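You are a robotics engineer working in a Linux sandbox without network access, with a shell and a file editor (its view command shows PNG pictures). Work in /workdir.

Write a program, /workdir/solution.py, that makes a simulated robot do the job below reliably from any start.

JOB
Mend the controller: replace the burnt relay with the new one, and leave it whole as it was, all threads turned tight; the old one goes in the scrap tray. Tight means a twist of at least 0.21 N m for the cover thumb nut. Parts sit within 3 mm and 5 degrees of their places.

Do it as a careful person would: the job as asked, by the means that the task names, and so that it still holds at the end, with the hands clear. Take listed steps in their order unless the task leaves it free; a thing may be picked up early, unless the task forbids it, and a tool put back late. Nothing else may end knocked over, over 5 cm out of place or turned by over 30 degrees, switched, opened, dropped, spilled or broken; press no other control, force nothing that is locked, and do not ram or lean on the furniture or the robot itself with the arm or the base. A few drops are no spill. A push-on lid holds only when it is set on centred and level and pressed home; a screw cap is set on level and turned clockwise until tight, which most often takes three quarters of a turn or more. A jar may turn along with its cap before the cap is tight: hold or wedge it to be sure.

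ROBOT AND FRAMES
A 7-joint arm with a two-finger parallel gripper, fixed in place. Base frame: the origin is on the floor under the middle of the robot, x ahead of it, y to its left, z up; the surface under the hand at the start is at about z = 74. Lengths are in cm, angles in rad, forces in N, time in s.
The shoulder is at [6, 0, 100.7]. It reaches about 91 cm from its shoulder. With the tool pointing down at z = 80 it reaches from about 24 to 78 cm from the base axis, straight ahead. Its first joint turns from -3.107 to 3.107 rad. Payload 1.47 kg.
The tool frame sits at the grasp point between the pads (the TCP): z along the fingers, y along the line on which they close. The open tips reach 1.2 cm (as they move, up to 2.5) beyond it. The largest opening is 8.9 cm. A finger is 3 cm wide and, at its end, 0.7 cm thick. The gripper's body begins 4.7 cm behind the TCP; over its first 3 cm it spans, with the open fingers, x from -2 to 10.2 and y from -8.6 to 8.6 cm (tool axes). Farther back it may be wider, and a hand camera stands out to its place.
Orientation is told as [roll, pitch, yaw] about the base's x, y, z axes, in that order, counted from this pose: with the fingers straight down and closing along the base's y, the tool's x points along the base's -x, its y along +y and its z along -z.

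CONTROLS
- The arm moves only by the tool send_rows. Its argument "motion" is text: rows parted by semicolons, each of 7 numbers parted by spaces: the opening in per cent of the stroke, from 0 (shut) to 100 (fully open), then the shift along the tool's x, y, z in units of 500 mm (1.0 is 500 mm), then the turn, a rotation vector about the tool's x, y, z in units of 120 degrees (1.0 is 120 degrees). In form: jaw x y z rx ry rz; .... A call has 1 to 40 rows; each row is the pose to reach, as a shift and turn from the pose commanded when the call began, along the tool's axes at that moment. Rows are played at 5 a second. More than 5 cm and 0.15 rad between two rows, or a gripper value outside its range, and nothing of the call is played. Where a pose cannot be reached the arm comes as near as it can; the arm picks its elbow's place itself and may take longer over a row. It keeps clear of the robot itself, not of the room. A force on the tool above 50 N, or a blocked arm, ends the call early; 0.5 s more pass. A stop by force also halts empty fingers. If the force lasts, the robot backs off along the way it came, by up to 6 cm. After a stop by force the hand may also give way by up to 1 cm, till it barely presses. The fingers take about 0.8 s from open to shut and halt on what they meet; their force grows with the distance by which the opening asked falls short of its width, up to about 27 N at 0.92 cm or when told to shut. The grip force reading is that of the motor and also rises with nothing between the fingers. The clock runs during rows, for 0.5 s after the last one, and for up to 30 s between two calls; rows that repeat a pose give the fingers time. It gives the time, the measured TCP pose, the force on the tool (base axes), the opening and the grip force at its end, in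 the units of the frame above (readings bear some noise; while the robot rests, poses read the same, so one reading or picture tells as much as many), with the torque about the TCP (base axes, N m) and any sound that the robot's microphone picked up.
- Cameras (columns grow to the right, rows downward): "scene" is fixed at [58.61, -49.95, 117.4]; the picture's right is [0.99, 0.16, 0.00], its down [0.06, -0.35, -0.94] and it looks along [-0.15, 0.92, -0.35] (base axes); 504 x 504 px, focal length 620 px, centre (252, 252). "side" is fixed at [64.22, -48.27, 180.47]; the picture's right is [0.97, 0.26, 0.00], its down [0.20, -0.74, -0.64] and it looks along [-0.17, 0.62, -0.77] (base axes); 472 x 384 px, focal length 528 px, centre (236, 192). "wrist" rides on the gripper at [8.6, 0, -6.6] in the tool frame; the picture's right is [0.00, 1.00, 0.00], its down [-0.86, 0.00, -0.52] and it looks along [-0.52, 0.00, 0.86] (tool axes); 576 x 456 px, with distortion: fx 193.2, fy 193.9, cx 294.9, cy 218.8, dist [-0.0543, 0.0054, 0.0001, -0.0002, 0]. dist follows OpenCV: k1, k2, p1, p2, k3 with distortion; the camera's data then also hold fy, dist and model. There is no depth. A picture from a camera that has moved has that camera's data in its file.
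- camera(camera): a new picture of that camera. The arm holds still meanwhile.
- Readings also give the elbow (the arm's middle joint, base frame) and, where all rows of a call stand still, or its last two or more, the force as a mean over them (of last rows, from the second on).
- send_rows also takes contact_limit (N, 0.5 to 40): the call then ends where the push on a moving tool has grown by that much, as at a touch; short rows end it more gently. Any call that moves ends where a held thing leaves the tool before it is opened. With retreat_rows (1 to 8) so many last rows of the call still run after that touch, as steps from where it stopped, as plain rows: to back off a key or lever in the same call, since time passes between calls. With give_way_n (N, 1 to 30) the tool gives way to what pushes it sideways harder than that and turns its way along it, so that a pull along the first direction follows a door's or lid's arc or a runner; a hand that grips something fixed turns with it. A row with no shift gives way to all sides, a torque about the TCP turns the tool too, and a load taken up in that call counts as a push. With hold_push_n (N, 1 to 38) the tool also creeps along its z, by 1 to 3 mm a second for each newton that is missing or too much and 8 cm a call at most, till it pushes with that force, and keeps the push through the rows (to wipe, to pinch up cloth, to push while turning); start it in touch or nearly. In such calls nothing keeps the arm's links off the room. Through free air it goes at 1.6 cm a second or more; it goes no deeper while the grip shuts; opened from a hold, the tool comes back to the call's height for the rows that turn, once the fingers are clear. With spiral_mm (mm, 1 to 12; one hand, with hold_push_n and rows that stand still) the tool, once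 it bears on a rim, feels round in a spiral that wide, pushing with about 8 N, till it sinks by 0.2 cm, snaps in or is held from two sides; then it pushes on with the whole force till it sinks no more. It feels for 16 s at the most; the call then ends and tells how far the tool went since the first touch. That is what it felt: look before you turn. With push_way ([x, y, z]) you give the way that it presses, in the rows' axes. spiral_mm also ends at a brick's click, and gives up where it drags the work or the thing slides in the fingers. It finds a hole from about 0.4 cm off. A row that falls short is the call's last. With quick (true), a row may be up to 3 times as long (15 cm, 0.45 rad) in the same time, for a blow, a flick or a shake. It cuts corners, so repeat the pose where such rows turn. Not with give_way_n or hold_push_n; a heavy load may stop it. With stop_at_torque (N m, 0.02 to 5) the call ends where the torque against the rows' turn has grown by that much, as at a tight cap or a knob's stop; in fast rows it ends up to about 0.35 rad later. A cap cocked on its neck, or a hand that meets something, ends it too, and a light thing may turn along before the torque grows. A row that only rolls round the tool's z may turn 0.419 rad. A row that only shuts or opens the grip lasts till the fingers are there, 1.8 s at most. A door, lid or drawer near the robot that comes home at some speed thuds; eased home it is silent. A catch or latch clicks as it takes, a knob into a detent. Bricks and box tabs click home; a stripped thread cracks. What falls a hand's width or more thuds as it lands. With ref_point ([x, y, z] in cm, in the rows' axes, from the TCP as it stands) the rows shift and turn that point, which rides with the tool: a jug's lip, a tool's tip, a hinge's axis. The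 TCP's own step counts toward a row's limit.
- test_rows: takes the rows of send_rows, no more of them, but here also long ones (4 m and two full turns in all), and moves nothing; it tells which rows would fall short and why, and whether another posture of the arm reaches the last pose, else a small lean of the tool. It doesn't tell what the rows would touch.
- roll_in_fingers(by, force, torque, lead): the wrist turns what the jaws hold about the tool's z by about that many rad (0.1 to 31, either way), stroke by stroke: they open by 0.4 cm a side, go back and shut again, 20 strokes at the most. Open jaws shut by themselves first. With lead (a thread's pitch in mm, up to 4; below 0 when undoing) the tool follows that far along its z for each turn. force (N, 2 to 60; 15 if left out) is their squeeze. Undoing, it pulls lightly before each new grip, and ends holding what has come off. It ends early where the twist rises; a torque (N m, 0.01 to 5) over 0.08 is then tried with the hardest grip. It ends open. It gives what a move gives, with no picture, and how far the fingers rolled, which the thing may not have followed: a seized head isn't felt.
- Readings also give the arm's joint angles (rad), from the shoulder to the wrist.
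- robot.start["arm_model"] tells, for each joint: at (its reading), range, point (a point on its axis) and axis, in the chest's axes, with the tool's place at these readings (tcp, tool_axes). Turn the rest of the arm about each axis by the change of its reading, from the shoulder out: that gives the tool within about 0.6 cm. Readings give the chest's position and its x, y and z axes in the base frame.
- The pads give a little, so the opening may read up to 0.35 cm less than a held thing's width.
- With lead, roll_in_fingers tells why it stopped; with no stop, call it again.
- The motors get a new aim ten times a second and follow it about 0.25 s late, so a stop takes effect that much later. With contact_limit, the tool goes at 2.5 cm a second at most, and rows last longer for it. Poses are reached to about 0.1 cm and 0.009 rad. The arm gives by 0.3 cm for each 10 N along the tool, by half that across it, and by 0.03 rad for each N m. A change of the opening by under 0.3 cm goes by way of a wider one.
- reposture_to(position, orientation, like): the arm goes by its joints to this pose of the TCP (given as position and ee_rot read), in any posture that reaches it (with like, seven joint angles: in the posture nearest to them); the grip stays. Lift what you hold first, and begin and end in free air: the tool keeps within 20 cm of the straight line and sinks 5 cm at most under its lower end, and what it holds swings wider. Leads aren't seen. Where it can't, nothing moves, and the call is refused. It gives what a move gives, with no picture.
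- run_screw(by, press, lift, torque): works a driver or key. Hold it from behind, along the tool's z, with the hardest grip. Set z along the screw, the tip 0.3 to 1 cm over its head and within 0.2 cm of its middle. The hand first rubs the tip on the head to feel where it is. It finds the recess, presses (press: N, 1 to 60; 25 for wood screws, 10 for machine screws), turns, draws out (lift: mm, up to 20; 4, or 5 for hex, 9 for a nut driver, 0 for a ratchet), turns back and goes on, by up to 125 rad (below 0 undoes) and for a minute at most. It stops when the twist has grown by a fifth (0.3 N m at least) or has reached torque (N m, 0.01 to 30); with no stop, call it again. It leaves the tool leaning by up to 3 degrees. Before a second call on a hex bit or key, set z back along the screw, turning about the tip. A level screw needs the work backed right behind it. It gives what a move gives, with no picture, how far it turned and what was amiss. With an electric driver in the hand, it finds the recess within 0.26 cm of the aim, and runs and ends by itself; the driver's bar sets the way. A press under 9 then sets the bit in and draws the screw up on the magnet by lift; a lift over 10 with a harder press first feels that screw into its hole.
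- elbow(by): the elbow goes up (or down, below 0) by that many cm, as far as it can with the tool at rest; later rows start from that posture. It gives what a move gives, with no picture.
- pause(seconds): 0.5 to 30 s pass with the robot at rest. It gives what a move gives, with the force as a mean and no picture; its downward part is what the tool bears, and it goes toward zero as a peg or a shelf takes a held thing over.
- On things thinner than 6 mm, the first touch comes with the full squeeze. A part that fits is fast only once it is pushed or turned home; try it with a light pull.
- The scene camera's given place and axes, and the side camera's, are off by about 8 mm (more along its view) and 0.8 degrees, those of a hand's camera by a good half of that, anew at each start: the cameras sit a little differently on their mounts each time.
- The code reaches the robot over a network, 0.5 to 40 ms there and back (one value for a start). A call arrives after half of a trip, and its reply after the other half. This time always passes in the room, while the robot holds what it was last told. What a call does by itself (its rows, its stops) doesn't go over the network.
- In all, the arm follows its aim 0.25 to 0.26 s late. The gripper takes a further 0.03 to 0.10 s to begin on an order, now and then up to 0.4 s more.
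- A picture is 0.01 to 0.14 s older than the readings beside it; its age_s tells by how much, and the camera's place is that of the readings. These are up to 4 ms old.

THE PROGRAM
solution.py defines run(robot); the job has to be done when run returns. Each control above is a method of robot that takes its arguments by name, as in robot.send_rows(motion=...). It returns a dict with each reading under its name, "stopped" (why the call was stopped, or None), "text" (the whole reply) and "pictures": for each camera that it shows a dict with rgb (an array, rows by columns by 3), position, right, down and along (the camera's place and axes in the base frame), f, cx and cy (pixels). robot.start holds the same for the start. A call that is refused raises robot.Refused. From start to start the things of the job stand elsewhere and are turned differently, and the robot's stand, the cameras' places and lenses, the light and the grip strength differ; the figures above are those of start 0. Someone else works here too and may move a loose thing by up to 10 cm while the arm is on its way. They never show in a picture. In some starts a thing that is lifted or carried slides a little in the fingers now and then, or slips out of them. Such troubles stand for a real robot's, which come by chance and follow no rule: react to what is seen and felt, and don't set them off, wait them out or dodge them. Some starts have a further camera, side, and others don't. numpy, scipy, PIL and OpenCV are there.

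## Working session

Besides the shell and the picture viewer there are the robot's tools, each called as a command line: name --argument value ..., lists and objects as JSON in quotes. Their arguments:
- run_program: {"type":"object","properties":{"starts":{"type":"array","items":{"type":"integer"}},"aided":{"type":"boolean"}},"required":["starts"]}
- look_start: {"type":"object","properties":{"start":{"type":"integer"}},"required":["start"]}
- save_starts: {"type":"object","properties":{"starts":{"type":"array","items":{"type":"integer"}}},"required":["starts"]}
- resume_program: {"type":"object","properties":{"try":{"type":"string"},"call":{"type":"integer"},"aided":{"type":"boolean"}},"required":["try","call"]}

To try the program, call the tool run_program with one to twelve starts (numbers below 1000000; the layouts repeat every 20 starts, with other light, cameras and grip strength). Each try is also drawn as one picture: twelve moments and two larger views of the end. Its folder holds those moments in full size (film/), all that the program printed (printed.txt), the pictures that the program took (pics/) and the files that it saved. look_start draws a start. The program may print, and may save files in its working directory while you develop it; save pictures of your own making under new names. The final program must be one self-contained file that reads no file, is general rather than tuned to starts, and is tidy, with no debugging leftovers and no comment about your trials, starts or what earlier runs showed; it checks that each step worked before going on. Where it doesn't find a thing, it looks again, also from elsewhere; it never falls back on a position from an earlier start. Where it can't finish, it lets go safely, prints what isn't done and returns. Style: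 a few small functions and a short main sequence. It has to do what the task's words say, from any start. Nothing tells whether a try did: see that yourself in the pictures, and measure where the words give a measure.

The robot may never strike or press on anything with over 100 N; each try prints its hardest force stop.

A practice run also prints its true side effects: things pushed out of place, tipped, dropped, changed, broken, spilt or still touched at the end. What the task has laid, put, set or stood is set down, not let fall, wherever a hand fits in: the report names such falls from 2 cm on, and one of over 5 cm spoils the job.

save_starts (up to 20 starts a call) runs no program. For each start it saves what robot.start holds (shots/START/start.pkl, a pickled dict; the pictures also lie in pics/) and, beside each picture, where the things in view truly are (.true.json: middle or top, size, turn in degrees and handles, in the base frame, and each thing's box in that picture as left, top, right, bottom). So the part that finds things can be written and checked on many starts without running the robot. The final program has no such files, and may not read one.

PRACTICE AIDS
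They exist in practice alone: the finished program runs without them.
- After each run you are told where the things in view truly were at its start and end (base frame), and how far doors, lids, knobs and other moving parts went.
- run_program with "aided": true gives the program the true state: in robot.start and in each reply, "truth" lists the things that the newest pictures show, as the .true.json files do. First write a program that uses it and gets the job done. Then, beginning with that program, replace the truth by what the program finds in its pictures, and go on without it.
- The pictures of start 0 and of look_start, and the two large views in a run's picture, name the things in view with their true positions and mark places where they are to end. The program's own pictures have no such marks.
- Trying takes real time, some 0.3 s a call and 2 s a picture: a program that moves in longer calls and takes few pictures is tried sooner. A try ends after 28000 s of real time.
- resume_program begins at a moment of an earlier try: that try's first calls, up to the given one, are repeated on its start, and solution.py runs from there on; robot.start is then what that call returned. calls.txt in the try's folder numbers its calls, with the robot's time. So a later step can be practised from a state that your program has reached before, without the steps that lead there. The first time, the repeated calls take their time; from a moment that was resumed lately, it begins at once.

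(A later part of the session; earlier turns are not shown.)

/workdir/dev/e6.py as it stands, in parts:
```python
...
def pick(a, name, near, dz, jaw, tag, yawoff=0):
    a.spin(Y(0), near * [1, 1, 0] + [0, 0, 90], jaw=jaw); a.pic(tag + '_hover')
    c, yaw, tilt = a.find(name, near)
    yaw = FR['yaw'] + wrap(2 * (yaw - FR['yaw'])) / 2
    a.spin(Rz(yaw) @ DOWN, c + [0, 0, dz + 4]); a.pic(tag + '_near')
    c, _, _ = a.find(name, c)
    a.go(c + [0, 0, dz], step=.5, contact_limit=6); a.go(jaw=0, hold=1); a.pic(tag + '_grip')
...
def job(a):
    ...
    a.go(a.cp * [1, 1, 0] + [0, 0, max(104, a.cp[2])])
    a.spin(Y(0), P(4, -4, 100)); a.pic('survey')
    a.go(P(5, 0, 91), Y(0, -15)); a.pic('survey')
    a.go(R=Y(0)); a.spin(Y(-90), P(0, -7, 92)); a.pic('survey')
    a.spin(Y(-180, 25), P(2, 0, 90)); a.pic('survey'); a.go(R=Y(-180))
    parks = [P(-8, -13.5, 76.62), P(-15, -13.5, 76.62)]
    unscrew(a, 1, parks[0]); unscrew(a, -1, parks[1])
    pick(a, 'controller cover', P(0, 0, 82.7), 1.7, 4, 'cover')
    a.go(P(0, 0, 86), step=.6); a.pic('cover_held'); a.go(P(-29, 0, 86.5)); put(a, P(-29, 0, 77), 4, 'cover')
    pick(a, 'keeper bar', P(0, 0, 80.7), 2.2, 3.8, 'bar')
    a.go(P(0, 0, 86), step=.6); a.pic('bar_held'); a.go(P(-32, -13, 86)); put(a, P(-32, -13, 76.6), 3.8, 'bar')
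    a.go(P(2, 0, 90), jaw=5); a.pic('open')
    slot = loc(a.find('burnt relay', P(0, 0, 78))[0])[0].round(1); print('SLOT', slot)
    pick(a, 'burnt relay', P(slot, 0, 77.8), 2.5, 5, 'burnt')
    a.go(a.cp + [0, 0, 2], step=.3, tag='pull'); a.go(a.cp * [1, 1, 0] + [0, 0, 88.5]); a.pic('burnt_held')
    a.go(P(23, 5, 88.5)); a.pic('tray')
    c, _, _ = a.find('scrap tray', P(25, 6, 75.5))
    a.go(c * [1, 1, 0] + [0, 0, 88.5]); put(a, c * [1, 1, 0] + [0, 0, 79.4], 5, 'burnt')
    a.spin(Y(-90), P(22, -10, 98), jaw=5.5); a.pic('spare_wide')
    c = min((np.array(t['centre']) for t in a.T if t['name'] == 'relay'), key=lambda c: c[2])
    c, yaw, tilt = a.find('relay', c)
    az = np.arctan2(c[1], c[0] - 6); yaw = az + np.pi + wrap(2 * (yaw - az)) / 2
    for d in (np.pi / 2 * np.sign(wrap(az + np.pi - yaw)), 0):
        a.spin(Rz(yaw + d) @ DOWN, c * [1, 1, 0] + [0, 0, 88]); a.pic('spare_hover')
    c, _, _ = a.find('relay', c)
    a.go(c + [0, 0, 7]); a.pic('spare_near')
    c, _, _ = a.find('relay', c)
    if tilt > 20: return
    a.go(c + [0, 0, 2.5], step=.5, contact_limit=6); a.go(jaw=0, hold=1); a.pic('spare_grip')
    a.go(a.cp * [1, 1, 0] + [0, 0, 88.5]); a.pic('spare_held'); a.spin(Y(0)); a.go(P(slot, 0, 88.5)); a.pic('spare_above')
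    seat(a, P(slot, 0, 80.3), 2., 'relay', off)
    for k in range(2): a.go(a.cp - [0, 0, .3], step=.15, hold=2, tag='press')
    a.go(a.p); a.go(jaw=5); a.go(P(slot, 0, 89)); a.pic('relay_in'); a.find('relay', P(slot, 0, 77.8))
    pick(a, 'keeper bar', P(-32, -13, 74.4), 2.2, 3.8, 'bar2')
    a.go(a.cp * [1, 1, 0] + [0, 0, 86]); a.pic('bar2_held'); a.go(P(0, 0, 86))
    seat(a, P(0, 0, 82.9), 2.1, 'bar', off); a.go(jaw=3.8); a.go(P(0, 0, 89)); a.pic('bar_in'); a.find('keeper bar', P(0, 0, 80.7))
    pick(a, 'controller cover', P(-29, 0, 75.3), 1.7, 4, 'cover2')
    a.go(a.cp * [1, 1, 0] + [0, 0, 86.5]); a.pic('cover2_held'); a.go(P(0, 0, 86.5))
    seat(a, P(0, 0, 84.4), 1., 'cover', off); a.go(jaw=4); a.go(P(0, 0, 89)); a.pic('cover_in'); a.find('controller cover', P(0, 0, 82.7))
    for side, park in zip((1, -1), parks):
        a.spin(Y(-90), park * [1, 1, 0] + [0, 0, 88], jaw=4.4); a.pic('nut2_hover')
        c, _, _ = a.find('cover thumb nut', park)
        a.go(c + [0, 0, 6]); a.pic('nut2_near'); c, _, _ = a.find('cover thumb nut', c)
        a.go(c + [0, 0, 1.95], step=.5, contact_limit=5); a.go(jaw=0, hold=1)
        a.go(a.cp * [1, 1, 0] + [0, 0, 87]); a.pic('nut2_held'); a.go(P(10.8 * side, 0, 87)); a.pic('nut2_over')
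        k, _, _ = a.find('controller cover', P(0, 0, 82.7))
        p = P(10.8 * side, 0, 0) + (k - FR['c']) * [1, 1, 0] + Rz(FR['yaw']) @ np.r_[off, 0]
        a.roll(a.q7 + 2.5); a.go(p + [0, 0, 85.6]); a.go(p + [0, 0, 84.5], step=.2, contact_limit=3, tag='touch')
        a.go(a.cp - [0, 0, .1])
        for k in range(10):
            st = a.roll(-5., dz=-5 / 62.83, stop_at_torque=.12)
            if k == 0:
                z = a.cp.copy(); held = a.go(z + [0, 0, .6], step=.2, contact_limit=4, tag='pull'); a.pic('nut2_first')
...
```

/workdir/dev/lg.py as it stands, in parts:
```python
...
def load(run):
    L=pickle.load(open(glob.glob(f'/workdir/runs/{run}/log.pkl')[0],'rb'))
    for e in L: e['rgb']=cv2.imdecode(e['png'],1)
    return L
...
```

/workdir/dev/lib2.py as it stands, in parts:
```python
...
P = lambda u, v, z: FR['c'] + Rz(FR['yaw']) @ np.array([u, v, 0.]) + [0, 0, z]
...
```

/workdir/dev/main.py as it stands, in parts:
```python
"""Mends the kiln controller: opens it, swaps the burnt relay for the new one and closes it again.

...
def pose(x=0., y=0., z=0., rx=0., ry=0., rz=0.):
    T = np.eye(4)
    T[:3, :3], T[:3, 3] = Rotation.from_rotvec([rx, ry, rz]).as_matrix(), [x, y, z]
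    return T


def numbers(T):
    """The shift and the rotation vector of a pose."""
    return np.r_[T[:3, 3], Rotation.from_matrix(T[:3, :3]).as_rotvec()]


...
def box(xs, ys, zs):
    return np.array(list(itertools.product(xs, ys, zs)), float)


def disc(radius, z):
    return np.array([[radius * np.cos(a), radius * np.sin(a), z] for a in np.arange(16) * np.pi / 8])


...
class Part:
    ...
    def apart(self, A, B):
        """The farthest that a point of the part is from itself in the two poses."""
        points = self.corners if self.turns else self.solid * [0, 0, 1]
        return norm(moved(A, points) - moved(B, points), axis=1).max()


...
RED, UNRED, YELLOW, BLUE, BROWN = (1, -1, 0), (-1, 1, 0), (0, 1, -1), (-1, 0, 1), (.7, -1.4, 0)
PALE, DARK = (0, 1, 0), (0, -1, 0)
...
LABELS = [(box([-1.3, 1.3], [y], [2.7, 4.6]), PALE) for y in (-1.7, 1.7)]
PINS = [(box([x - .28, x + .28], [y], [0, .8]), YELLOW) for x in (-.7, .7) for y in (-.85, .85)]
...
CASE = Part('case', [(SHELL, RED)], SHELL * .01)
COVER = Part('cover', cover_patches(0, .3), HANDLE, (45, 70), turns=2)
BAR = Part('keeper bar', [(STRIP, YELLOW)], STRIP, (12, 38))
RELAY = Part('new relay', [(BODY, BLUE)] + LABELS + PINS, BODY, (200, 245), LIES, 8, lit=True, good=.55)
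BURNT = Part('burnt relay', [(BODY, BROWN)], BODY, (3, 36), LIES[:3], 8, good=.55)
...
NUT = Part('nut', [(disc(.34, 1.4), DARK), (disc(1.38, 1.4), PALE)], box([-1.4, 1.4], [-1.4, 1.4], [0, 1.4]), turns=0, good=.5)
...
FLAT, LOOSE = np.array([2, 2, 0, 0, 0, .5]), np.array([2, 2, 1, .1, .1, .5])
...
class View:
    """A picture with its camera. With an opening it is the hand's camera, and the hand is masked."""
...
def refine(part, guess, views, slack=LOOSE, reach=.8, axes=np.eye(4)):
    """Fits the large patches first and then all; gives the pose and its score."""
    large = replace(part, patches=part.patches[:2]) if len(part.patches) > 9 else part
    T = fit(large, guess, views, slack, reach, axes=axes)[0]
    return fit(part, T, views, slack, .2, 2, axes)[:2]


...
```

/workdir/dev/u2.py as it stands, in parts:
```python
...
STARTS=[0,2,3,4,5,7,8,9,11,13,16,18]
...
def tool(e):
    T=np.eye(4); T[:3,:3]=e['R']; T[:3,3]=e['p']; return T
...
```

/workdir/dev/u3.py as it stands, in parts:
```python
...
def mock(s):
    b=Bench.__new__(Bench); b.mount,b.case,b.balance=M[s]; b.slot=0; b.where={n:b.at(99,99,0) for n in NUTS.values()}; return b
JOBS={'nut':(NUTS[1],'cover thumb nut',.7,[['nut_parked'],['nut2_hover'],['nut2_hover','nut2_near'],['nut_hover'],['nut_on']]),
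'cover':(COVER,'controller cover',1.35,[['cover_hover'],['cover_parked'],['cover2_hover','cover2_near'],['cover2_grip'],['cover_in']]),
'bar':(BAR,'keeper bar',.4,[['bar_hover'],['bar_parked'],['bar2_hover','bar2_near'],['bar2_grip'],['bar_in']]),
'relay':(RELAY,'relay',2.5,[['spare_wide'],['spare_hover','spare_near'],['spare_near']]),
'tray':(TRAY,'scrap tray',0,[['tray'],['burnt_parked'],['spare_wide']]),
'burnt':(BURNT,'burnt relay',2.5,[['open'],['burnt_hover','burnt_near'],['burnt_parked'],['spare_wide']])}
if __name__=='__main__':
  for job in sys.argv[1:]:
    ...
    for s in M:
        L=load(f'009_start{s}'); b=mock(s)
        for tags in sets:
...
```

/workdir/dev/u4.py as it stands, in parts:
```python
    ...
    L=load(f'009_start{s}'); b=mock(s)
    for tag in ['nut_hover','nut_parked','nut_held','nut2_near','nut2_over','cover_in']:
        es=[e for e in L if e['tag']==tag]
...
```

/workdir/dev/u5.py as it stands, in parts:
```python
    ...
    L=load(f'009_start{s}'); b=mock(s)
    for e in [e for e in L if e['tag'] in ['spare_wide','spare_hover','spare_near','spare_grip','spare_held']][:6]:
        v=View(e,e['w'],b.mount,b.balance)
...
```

View /tmp/m.png

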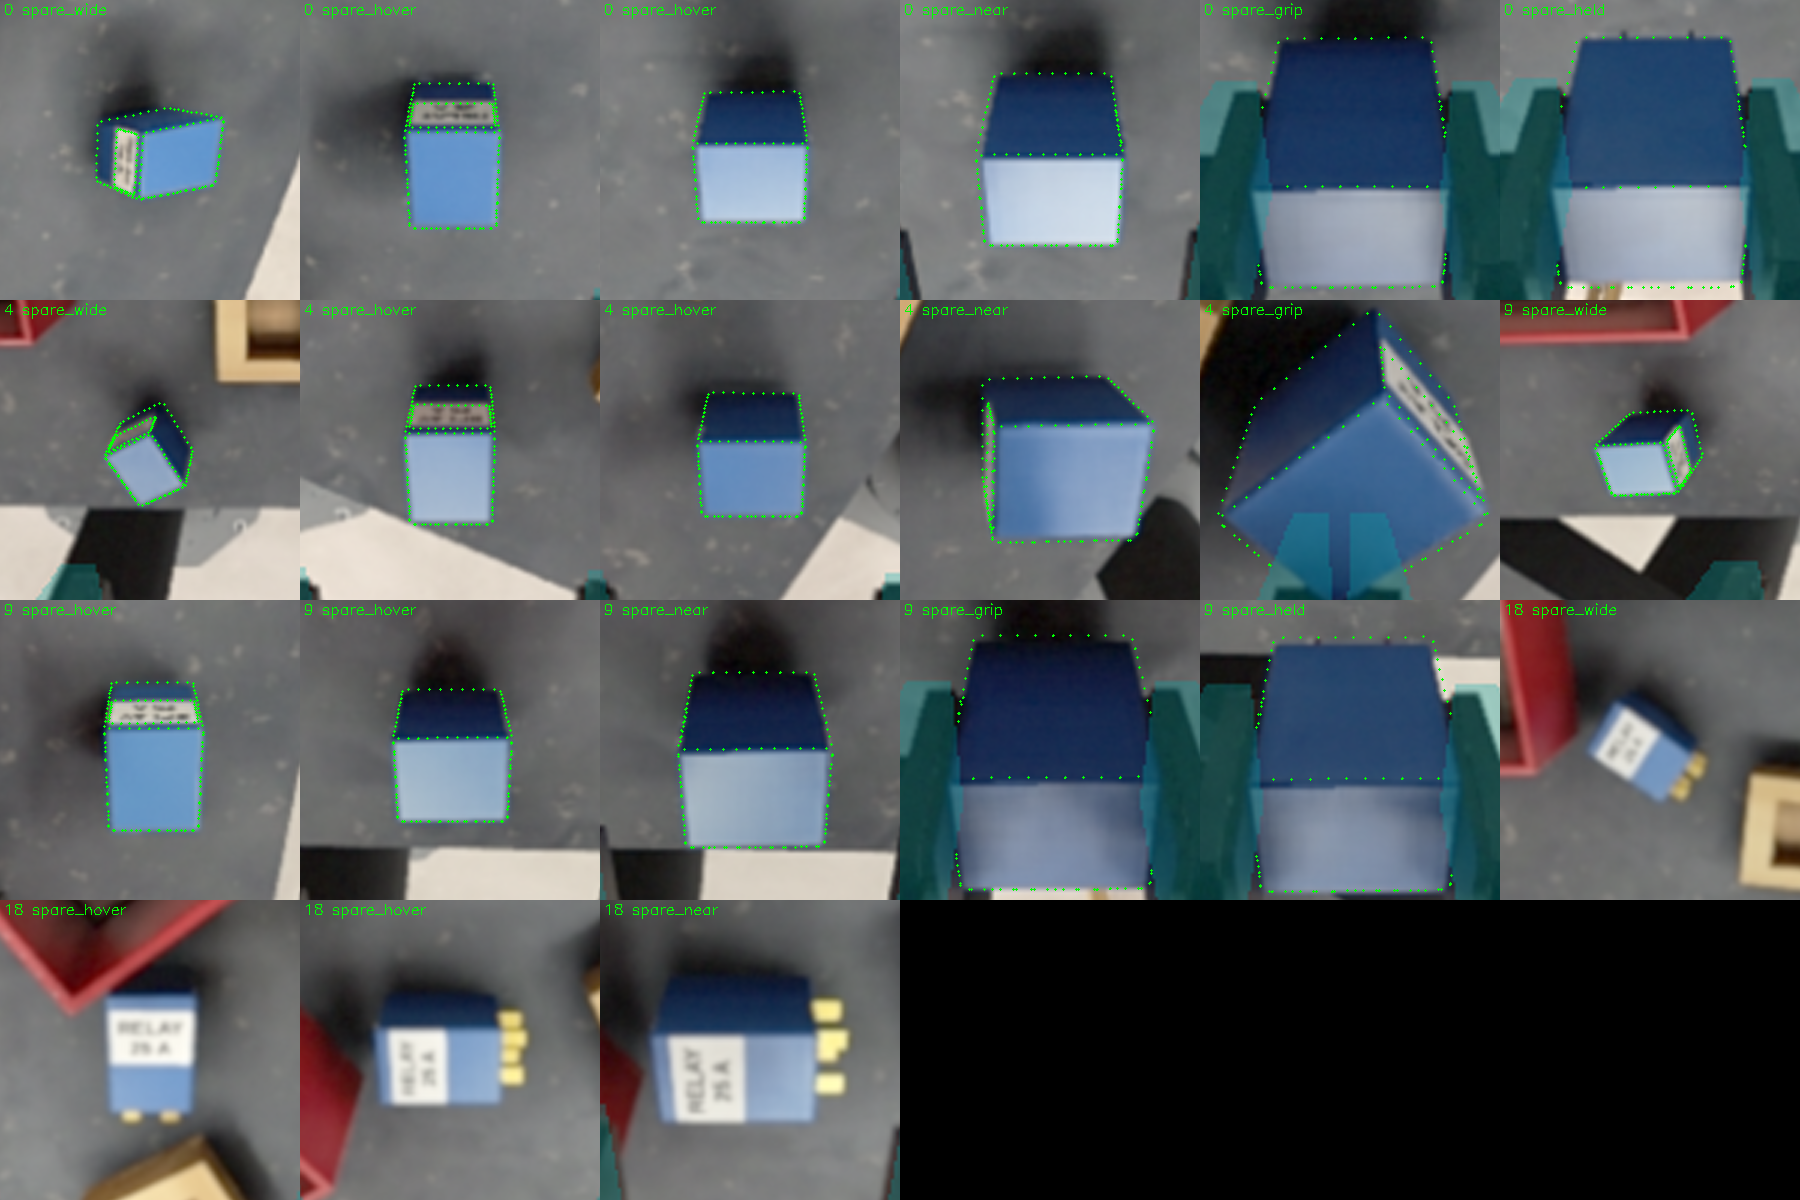

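```bash
cd /workdir/dev; cat > u6.py <<'EOF'
from u3 import *
import main
def truthpose(b,t,h): return pose(*t['centre'],rz=np.radians(t['yaw']))@pose(z=-h+b.case[2,3]-74)
LL={s:load(f'009_start{s}') for s in STARTS}
def test(P,name,h,tags,pick=lambda e,ts:ts[0]):
  for tag in tags:
    out=[]
    for s in STARTS:
      b=mock(s)
      for e in LL[s]:
        if e['tag']==tag:
            ts=[t for t in e['truth'] if t['name']==name]
            if not ts: continue
            t=pick(e,ts)
            if t.get('tilt',0)>3: continue
            v=View(e,e['w'],b.mount,b.balance); T=truthpose(b,t,h)
            F,sc=refine(P,T,[v],FLAT,.5); G,sc2=refine(P,T,[v],LOOSE,.5); R=tool(e)[:3,:3]
            out.append([*(R.T@(F-T)[:3,3])[:2],numbers(inv(T)@F)[5],sc,(G-T)[2,3],P.apart(G,T),sc2])
    out=np.array(out); print(P.name,tag,len(out),'mean',out.mean(0).round(2),'std',out.std(0).round(2),'minscore',out[:,3].min().round(2))
if __name__=='__main__':
  low=lambda e,ts:min(ts,key=lambda t:t['centre'][2]); near=lambda e,ts:min(ts,key=lambda t:norm(t['centre']-e['p']))
  for a,c,top in ((1.4,1.7,5),(1.36,1.66,4.96)):
    B=box([-a,a],[-c,c],[5.8-top,top]); P=replace(RELAY,patches=[(B,BLUE)]+LABELS+PINS,solid=B)
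    test(P,'relay',2.5,['spare_wide','spare_hover','spare_near','spare_grip'],low); test(P,'relay',2.5,['spare_held','spare_above','relay_over'],near)
  N=replace(NUT,patches=[NUT.patches[0],(disc(1.32,1.4),PALE)])
  test(N,'cover thumb nut',.7,['nut_hover','nut_held','nut_parked','nut2_near','nut2_held','nut2_over'],near)
  test(BAR,'keeper bar',.4,['bar_hover','bar_near','bar_held','bar_parked','bar2_hover','bar2_near','bar2_held','bar_over','bar_in'])
  test(COVER,'controller cover',1.35,['cover_hover','cover_held','cover2_held','cover_over'])
  test(CASE,'kiln controller',4.2,['nut_hover','cover_hover','bar_hover','open','burnt_hover','spare_wide','relay_in','cover_in'])
  test(BURNT,'burnt relay',2.5,['open','burnt_near','burnt_grip','burnt_held','tray','burnt_put'])
EOF
export OMP_NUM_THREADS=1; python3 u6.py
```

```text
new relay spare_wide 10 mean [-0.02 -0.03  0.01  0.81 -0.33  0.6   0.82] std [0.08 0.06 0.03 0.06 0.39 0.32 0.05] minscore 0.66
new relay spare_hover 20 mean [ 0.    0.    0.01  0.83 -0.29  0.38  0.86] std [0.06 0.04 0.01 0.05 0.2  0.2  0.07] minscore 0.7
new relay spare_near 10 mean [-0.03  0.01  0.    0.68 -0.36  0.5   0.75] std [0.08 0.05 0.02 0.06 0.12 0.15 0.06] minscore 0.57
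new relay spare_grip 10 mean [-0.05  0.04  0.03  0.56 -0.25  0.42  0.74] std [0.1  0.04 0.03 0.07 0.04 0.09 0.07] minscore 0.4
new relay spare_held 9 mean [-0.05  0.04  0.04  0.59 -0.26  0.46  0.78] std [0.11 0.05 0.04 0.06 0.05 0.07 0.05] minscore 0.53
new relay spare_above 9 mean [ 0.06 -0.04 -0.02  0.61 -0.17  0.34  0.75] std [0.06 0.04 0.03 0.07 0.04 0.07 0.05] minscore 0.54
new relay relay_over 9 mean [ 0.01 -0.07 -0.02  0.53 -0.05  0.37  0.69] std [0.1  0.04 0.02 0.04 0.21 0.14 0.05] minscore 0.45
new relay spare_wide 10 mean [-0.02 -0.02  0.01  0.8   0.23  0.48  0.82] std [0.07 0.06 0.03 0.06 0.32 0.25 0.07] minscore 0.65
new relay spare_hover 20 mean [-0.    0.01  0.01  0.83  0.08  0.22  0.85] std [0.05 0.05 0.01 0.06 0.16 0.12 0.05] minscore 0.71
new relay spare_near 10 mean [-0.02 -0.    0.    0.72 -0.07  0.24  0.74] std [0.07 0.04 0.01 0.04 0.12 0.06 0.04] minscore 0.63
new relay spare_grip 10 mean [-0.03  0.02  0.01  0.67 -0.04  0.18  0.71] std [0.09 0.03 0.01 0.08 0.04 0.04 0.07] minscore 0.54
new relay spare_held 9 mean [-0.03  0.02  0.02  0.68 -0.06  0.21  0.74] std [0.08 0.04 0.02 0.07 0.05 0.05 0.05] minscore 0.58
new relay spare_above 9 mean [ 0.01 -0.   -0.    0.64  0.05  0.25  0.7 ] std [0.04 0.04 0.01 0.06 0.06 0.08 0.05] minscore 0.56
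new relay relay_over 9 mean [ 0.02 -0.03  0.    0.58  0.15  0.37  0.62] std [0.06 0.04 0.01 0.03 0.2  0.31 0.05] minscore 0.54
nut nut_hover 24 mean [0.05 0.04 0.   0.74 0.07 0.25 0.75] std [0.06 0.05 0.   0.03 0.21 0.14 0.03] minscore 0.68
nut nut_held 24 mean [-0.01  0.01  0.    0.76  0.1   0.16  0.77] std [0.06 0.03 0.   0.05 0.08 0.07 0.04] minscore 0.61
nut nut_parked 24 mean [ 0.05 -0.01  0.    0.89 -0.19  0.22  0.89] std [0.04 0.06 0.   0.07 0.11 0.08 0.07] minscore 0.72
nut nut2_near 15 mean [ 0.01  0.02  0.    0.9  -0.04  0.11  0.9 ] std [0.04 0.06 0.   0.08 0.05 0.04 0.07] minscore 0.73
nut nut2_held 15 mean [0.04 0.01 0.   0.84 0.14 0.24 0.87] std [0.04 0.06 0.   0.1  0.05 0.06 0.1 ] minscore 0.56
nut nut2_over 15 mean [0.01 0.01 0.   0.76 0.11 0.18 0.77] std [0.04 0.06 0.   0.08 0.07 0.07 0.08] minscore 0.53
keeper bar bar_hover 11 mean [-0.03  0.01  0.    0.81  0.31  0.59  0.84] std [0.03 0.03 0.   0.08 0.29 0.66 0.07] minscore 0.62
keeper bar bar_near 11 mean [-0.   -0.03  0.    0.82  0.2   0.44  0.83] std [0.04 0.06 0.   0.08 0.17 0.42 0.07] minscore 0.67
keeper bar bar_held 11 mean [-0.01 -0.01  0.    0.68  0.12  0.33  0.7 ] std [0.02 0.03 0.   0.08 0.09 0.19 0.07] minscore 0.55
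keeper bar bar_parked 11 mean [0.01 0.01 0.   0.92 0.44 1.05 0.95] std [0.06 0.05 0.   0.05 0.18 0.41 0.03] minscore 0.83
keeper bar bar2_hover 9 mean [ 0.03 -0.01  0.    0.92  0.47  1.13  0.96] std [0.06 0.06 0.   0.05 0.21 0.47 0.03] minscore 0.84
keeper bar bar2_near 9 mean [-0.01 -0.06  0.    0.91  0.1   0.35  0.94] std [0.07 0.18 0.   0.06 0.08 0.22 0.05] minscore 0.8
keeper bar bar2_held 9 mean [-0.01 -0.02  0.    0.8  -0.05  0.14  0.81] std [0.02 0.04 0.   0.05 0.05 0.05 0.05] minscore 0.67
keeper bar bar_over 9 mean [ 0.   -0.02  0.    0.68  0.03  0.19  0.69] std [0.02 0.03 0.   0.08 0.07 0.1  0.08] minscore 0.54
keeper bar bar_in 9 mean [0.01 0.03 0.   0.84 0.21 0.38 0.87] std [0.05 0.04 0.   0.08 0.2  0.44 0.06] minscore 0.67
cover cover_hover 12 mean [-0.01  0.   -0.    0.91  0.06  0.18  0.94] std [0.04 0.03 0.   0.02 0.02 0.07 0.02] minscore 0.87
cover cover_held 12 mean [-0.02  0.01  0.    0.92  0.02  0.14  0.96] std [0.04 0.05 0.   0.04 0.03 0.06 0.01] minscore 0.82
cover cover2_held 9 mean [ 0.   -0.01  0.    0.94  0.    0.13  0.96] std [0.04 0.06 0.   0.02 0.03 0.03 0.02] minscore 0.89
cover cover_over 8 mean [-0.01  0.01 -0.    0.78 -0.01  0.14  0.83] std [0.04 0.04 0.   0.3  0.05 0.07 0.32] minscore 0.0
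case nut_hover 24 mean [-0.16  0.07  0.    0.65  0.33  0.44  0.96] std [0.1  0.13 0.   0.06 0.06 0.09 0.02] minscore 0.55
case cover_hover 12 mean [0.07 0.03 0.   0.57 0.32 0.45 0.95] std [0.04 0.17 0.   0.04 0.02 0.09 0.02] minscore 0.44
case bar_hover 11 mean [-0.04 -0.03  0.    0.93  0.03  0.14  0.95] std [0.03 0.04 0.   0.04 0.03 0.04 0.02] minscore 0.82
case open 11 mean [-0.03 -0.03  0.    0.93  0.04  0.19  0.96] std [0.07 0.02 0.   0.04 0.03 0.08 0.02] minscore 0.84
case burnt_hover 11 mean [ 0.02 -0.02  0.    0.92  0.03  0.15  0.95] std [0.05 0.05 0.   0.04 0.02 0.05 0.03] minscore 0.83
case spare_wide 11 mean [-0.12 -0.14  0.    0.91  0.1   0.37  0.95] std [0.06 0.05 0.   0.02 0.05 0.08 0.01] minscore 0.87
case relay_in 9 mean [-0.01 -0.01  0.    0.91  0.04  0.14  0.96] std [0.04 0.03 0.   0.06 0.04 0.04 0.02] minscore 0.8
case cover_in 8 mean [0.01 0.03 0.   0.61 0.28 0.4  0.96] std [0.14 0.11 0.   0.14 0.11 0.12 0.02] minscore 0.53
burnt relay open 11 mean [0.05 0.14 0.02 0.4  2.11 2.54 0.6 ] std [0.07 0.19 0.04 0.07 0.28 0.27 0.05] minscore 0.31
burnt relay burnt_near 11 mean [-0.15  0.09  0.02  0.38  0.6   1.    0.51] std [0.21 0.04 0.04 0.09 0.26 0.31 0.06] minscore 0.24
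burnt relay burnt_grip 11 mean [-0.09  0.04 -0.    0.18  0.02  0.88  0.24] std [0.26 0.06 0.06 0.05 0.41 0.31 0.06] minscore 0.11
burnt relay burnt_held 11 mean [-0.04  0.03  0.01  0.45 -0.09  0.58  0.51] std [0.2  0.05 0.02 0.08 0.46 0.45 0.08] minscore 0.35
burnt relay tray 11 mean [-0.06  0.02  0.02  0.57 -0.2   0.35  0.78] std [0.06 0.04 0.02 0.05 0.06 0.07 0.02] minscore 0.47
burnt relay burnt_put 11 mean [-0.03  0.02  0.01  0.58 -0.19  0.31  0.76] std [0.05 0.04 0.02 0.04 0.05 0.05 0.03] minscore 0.53
```

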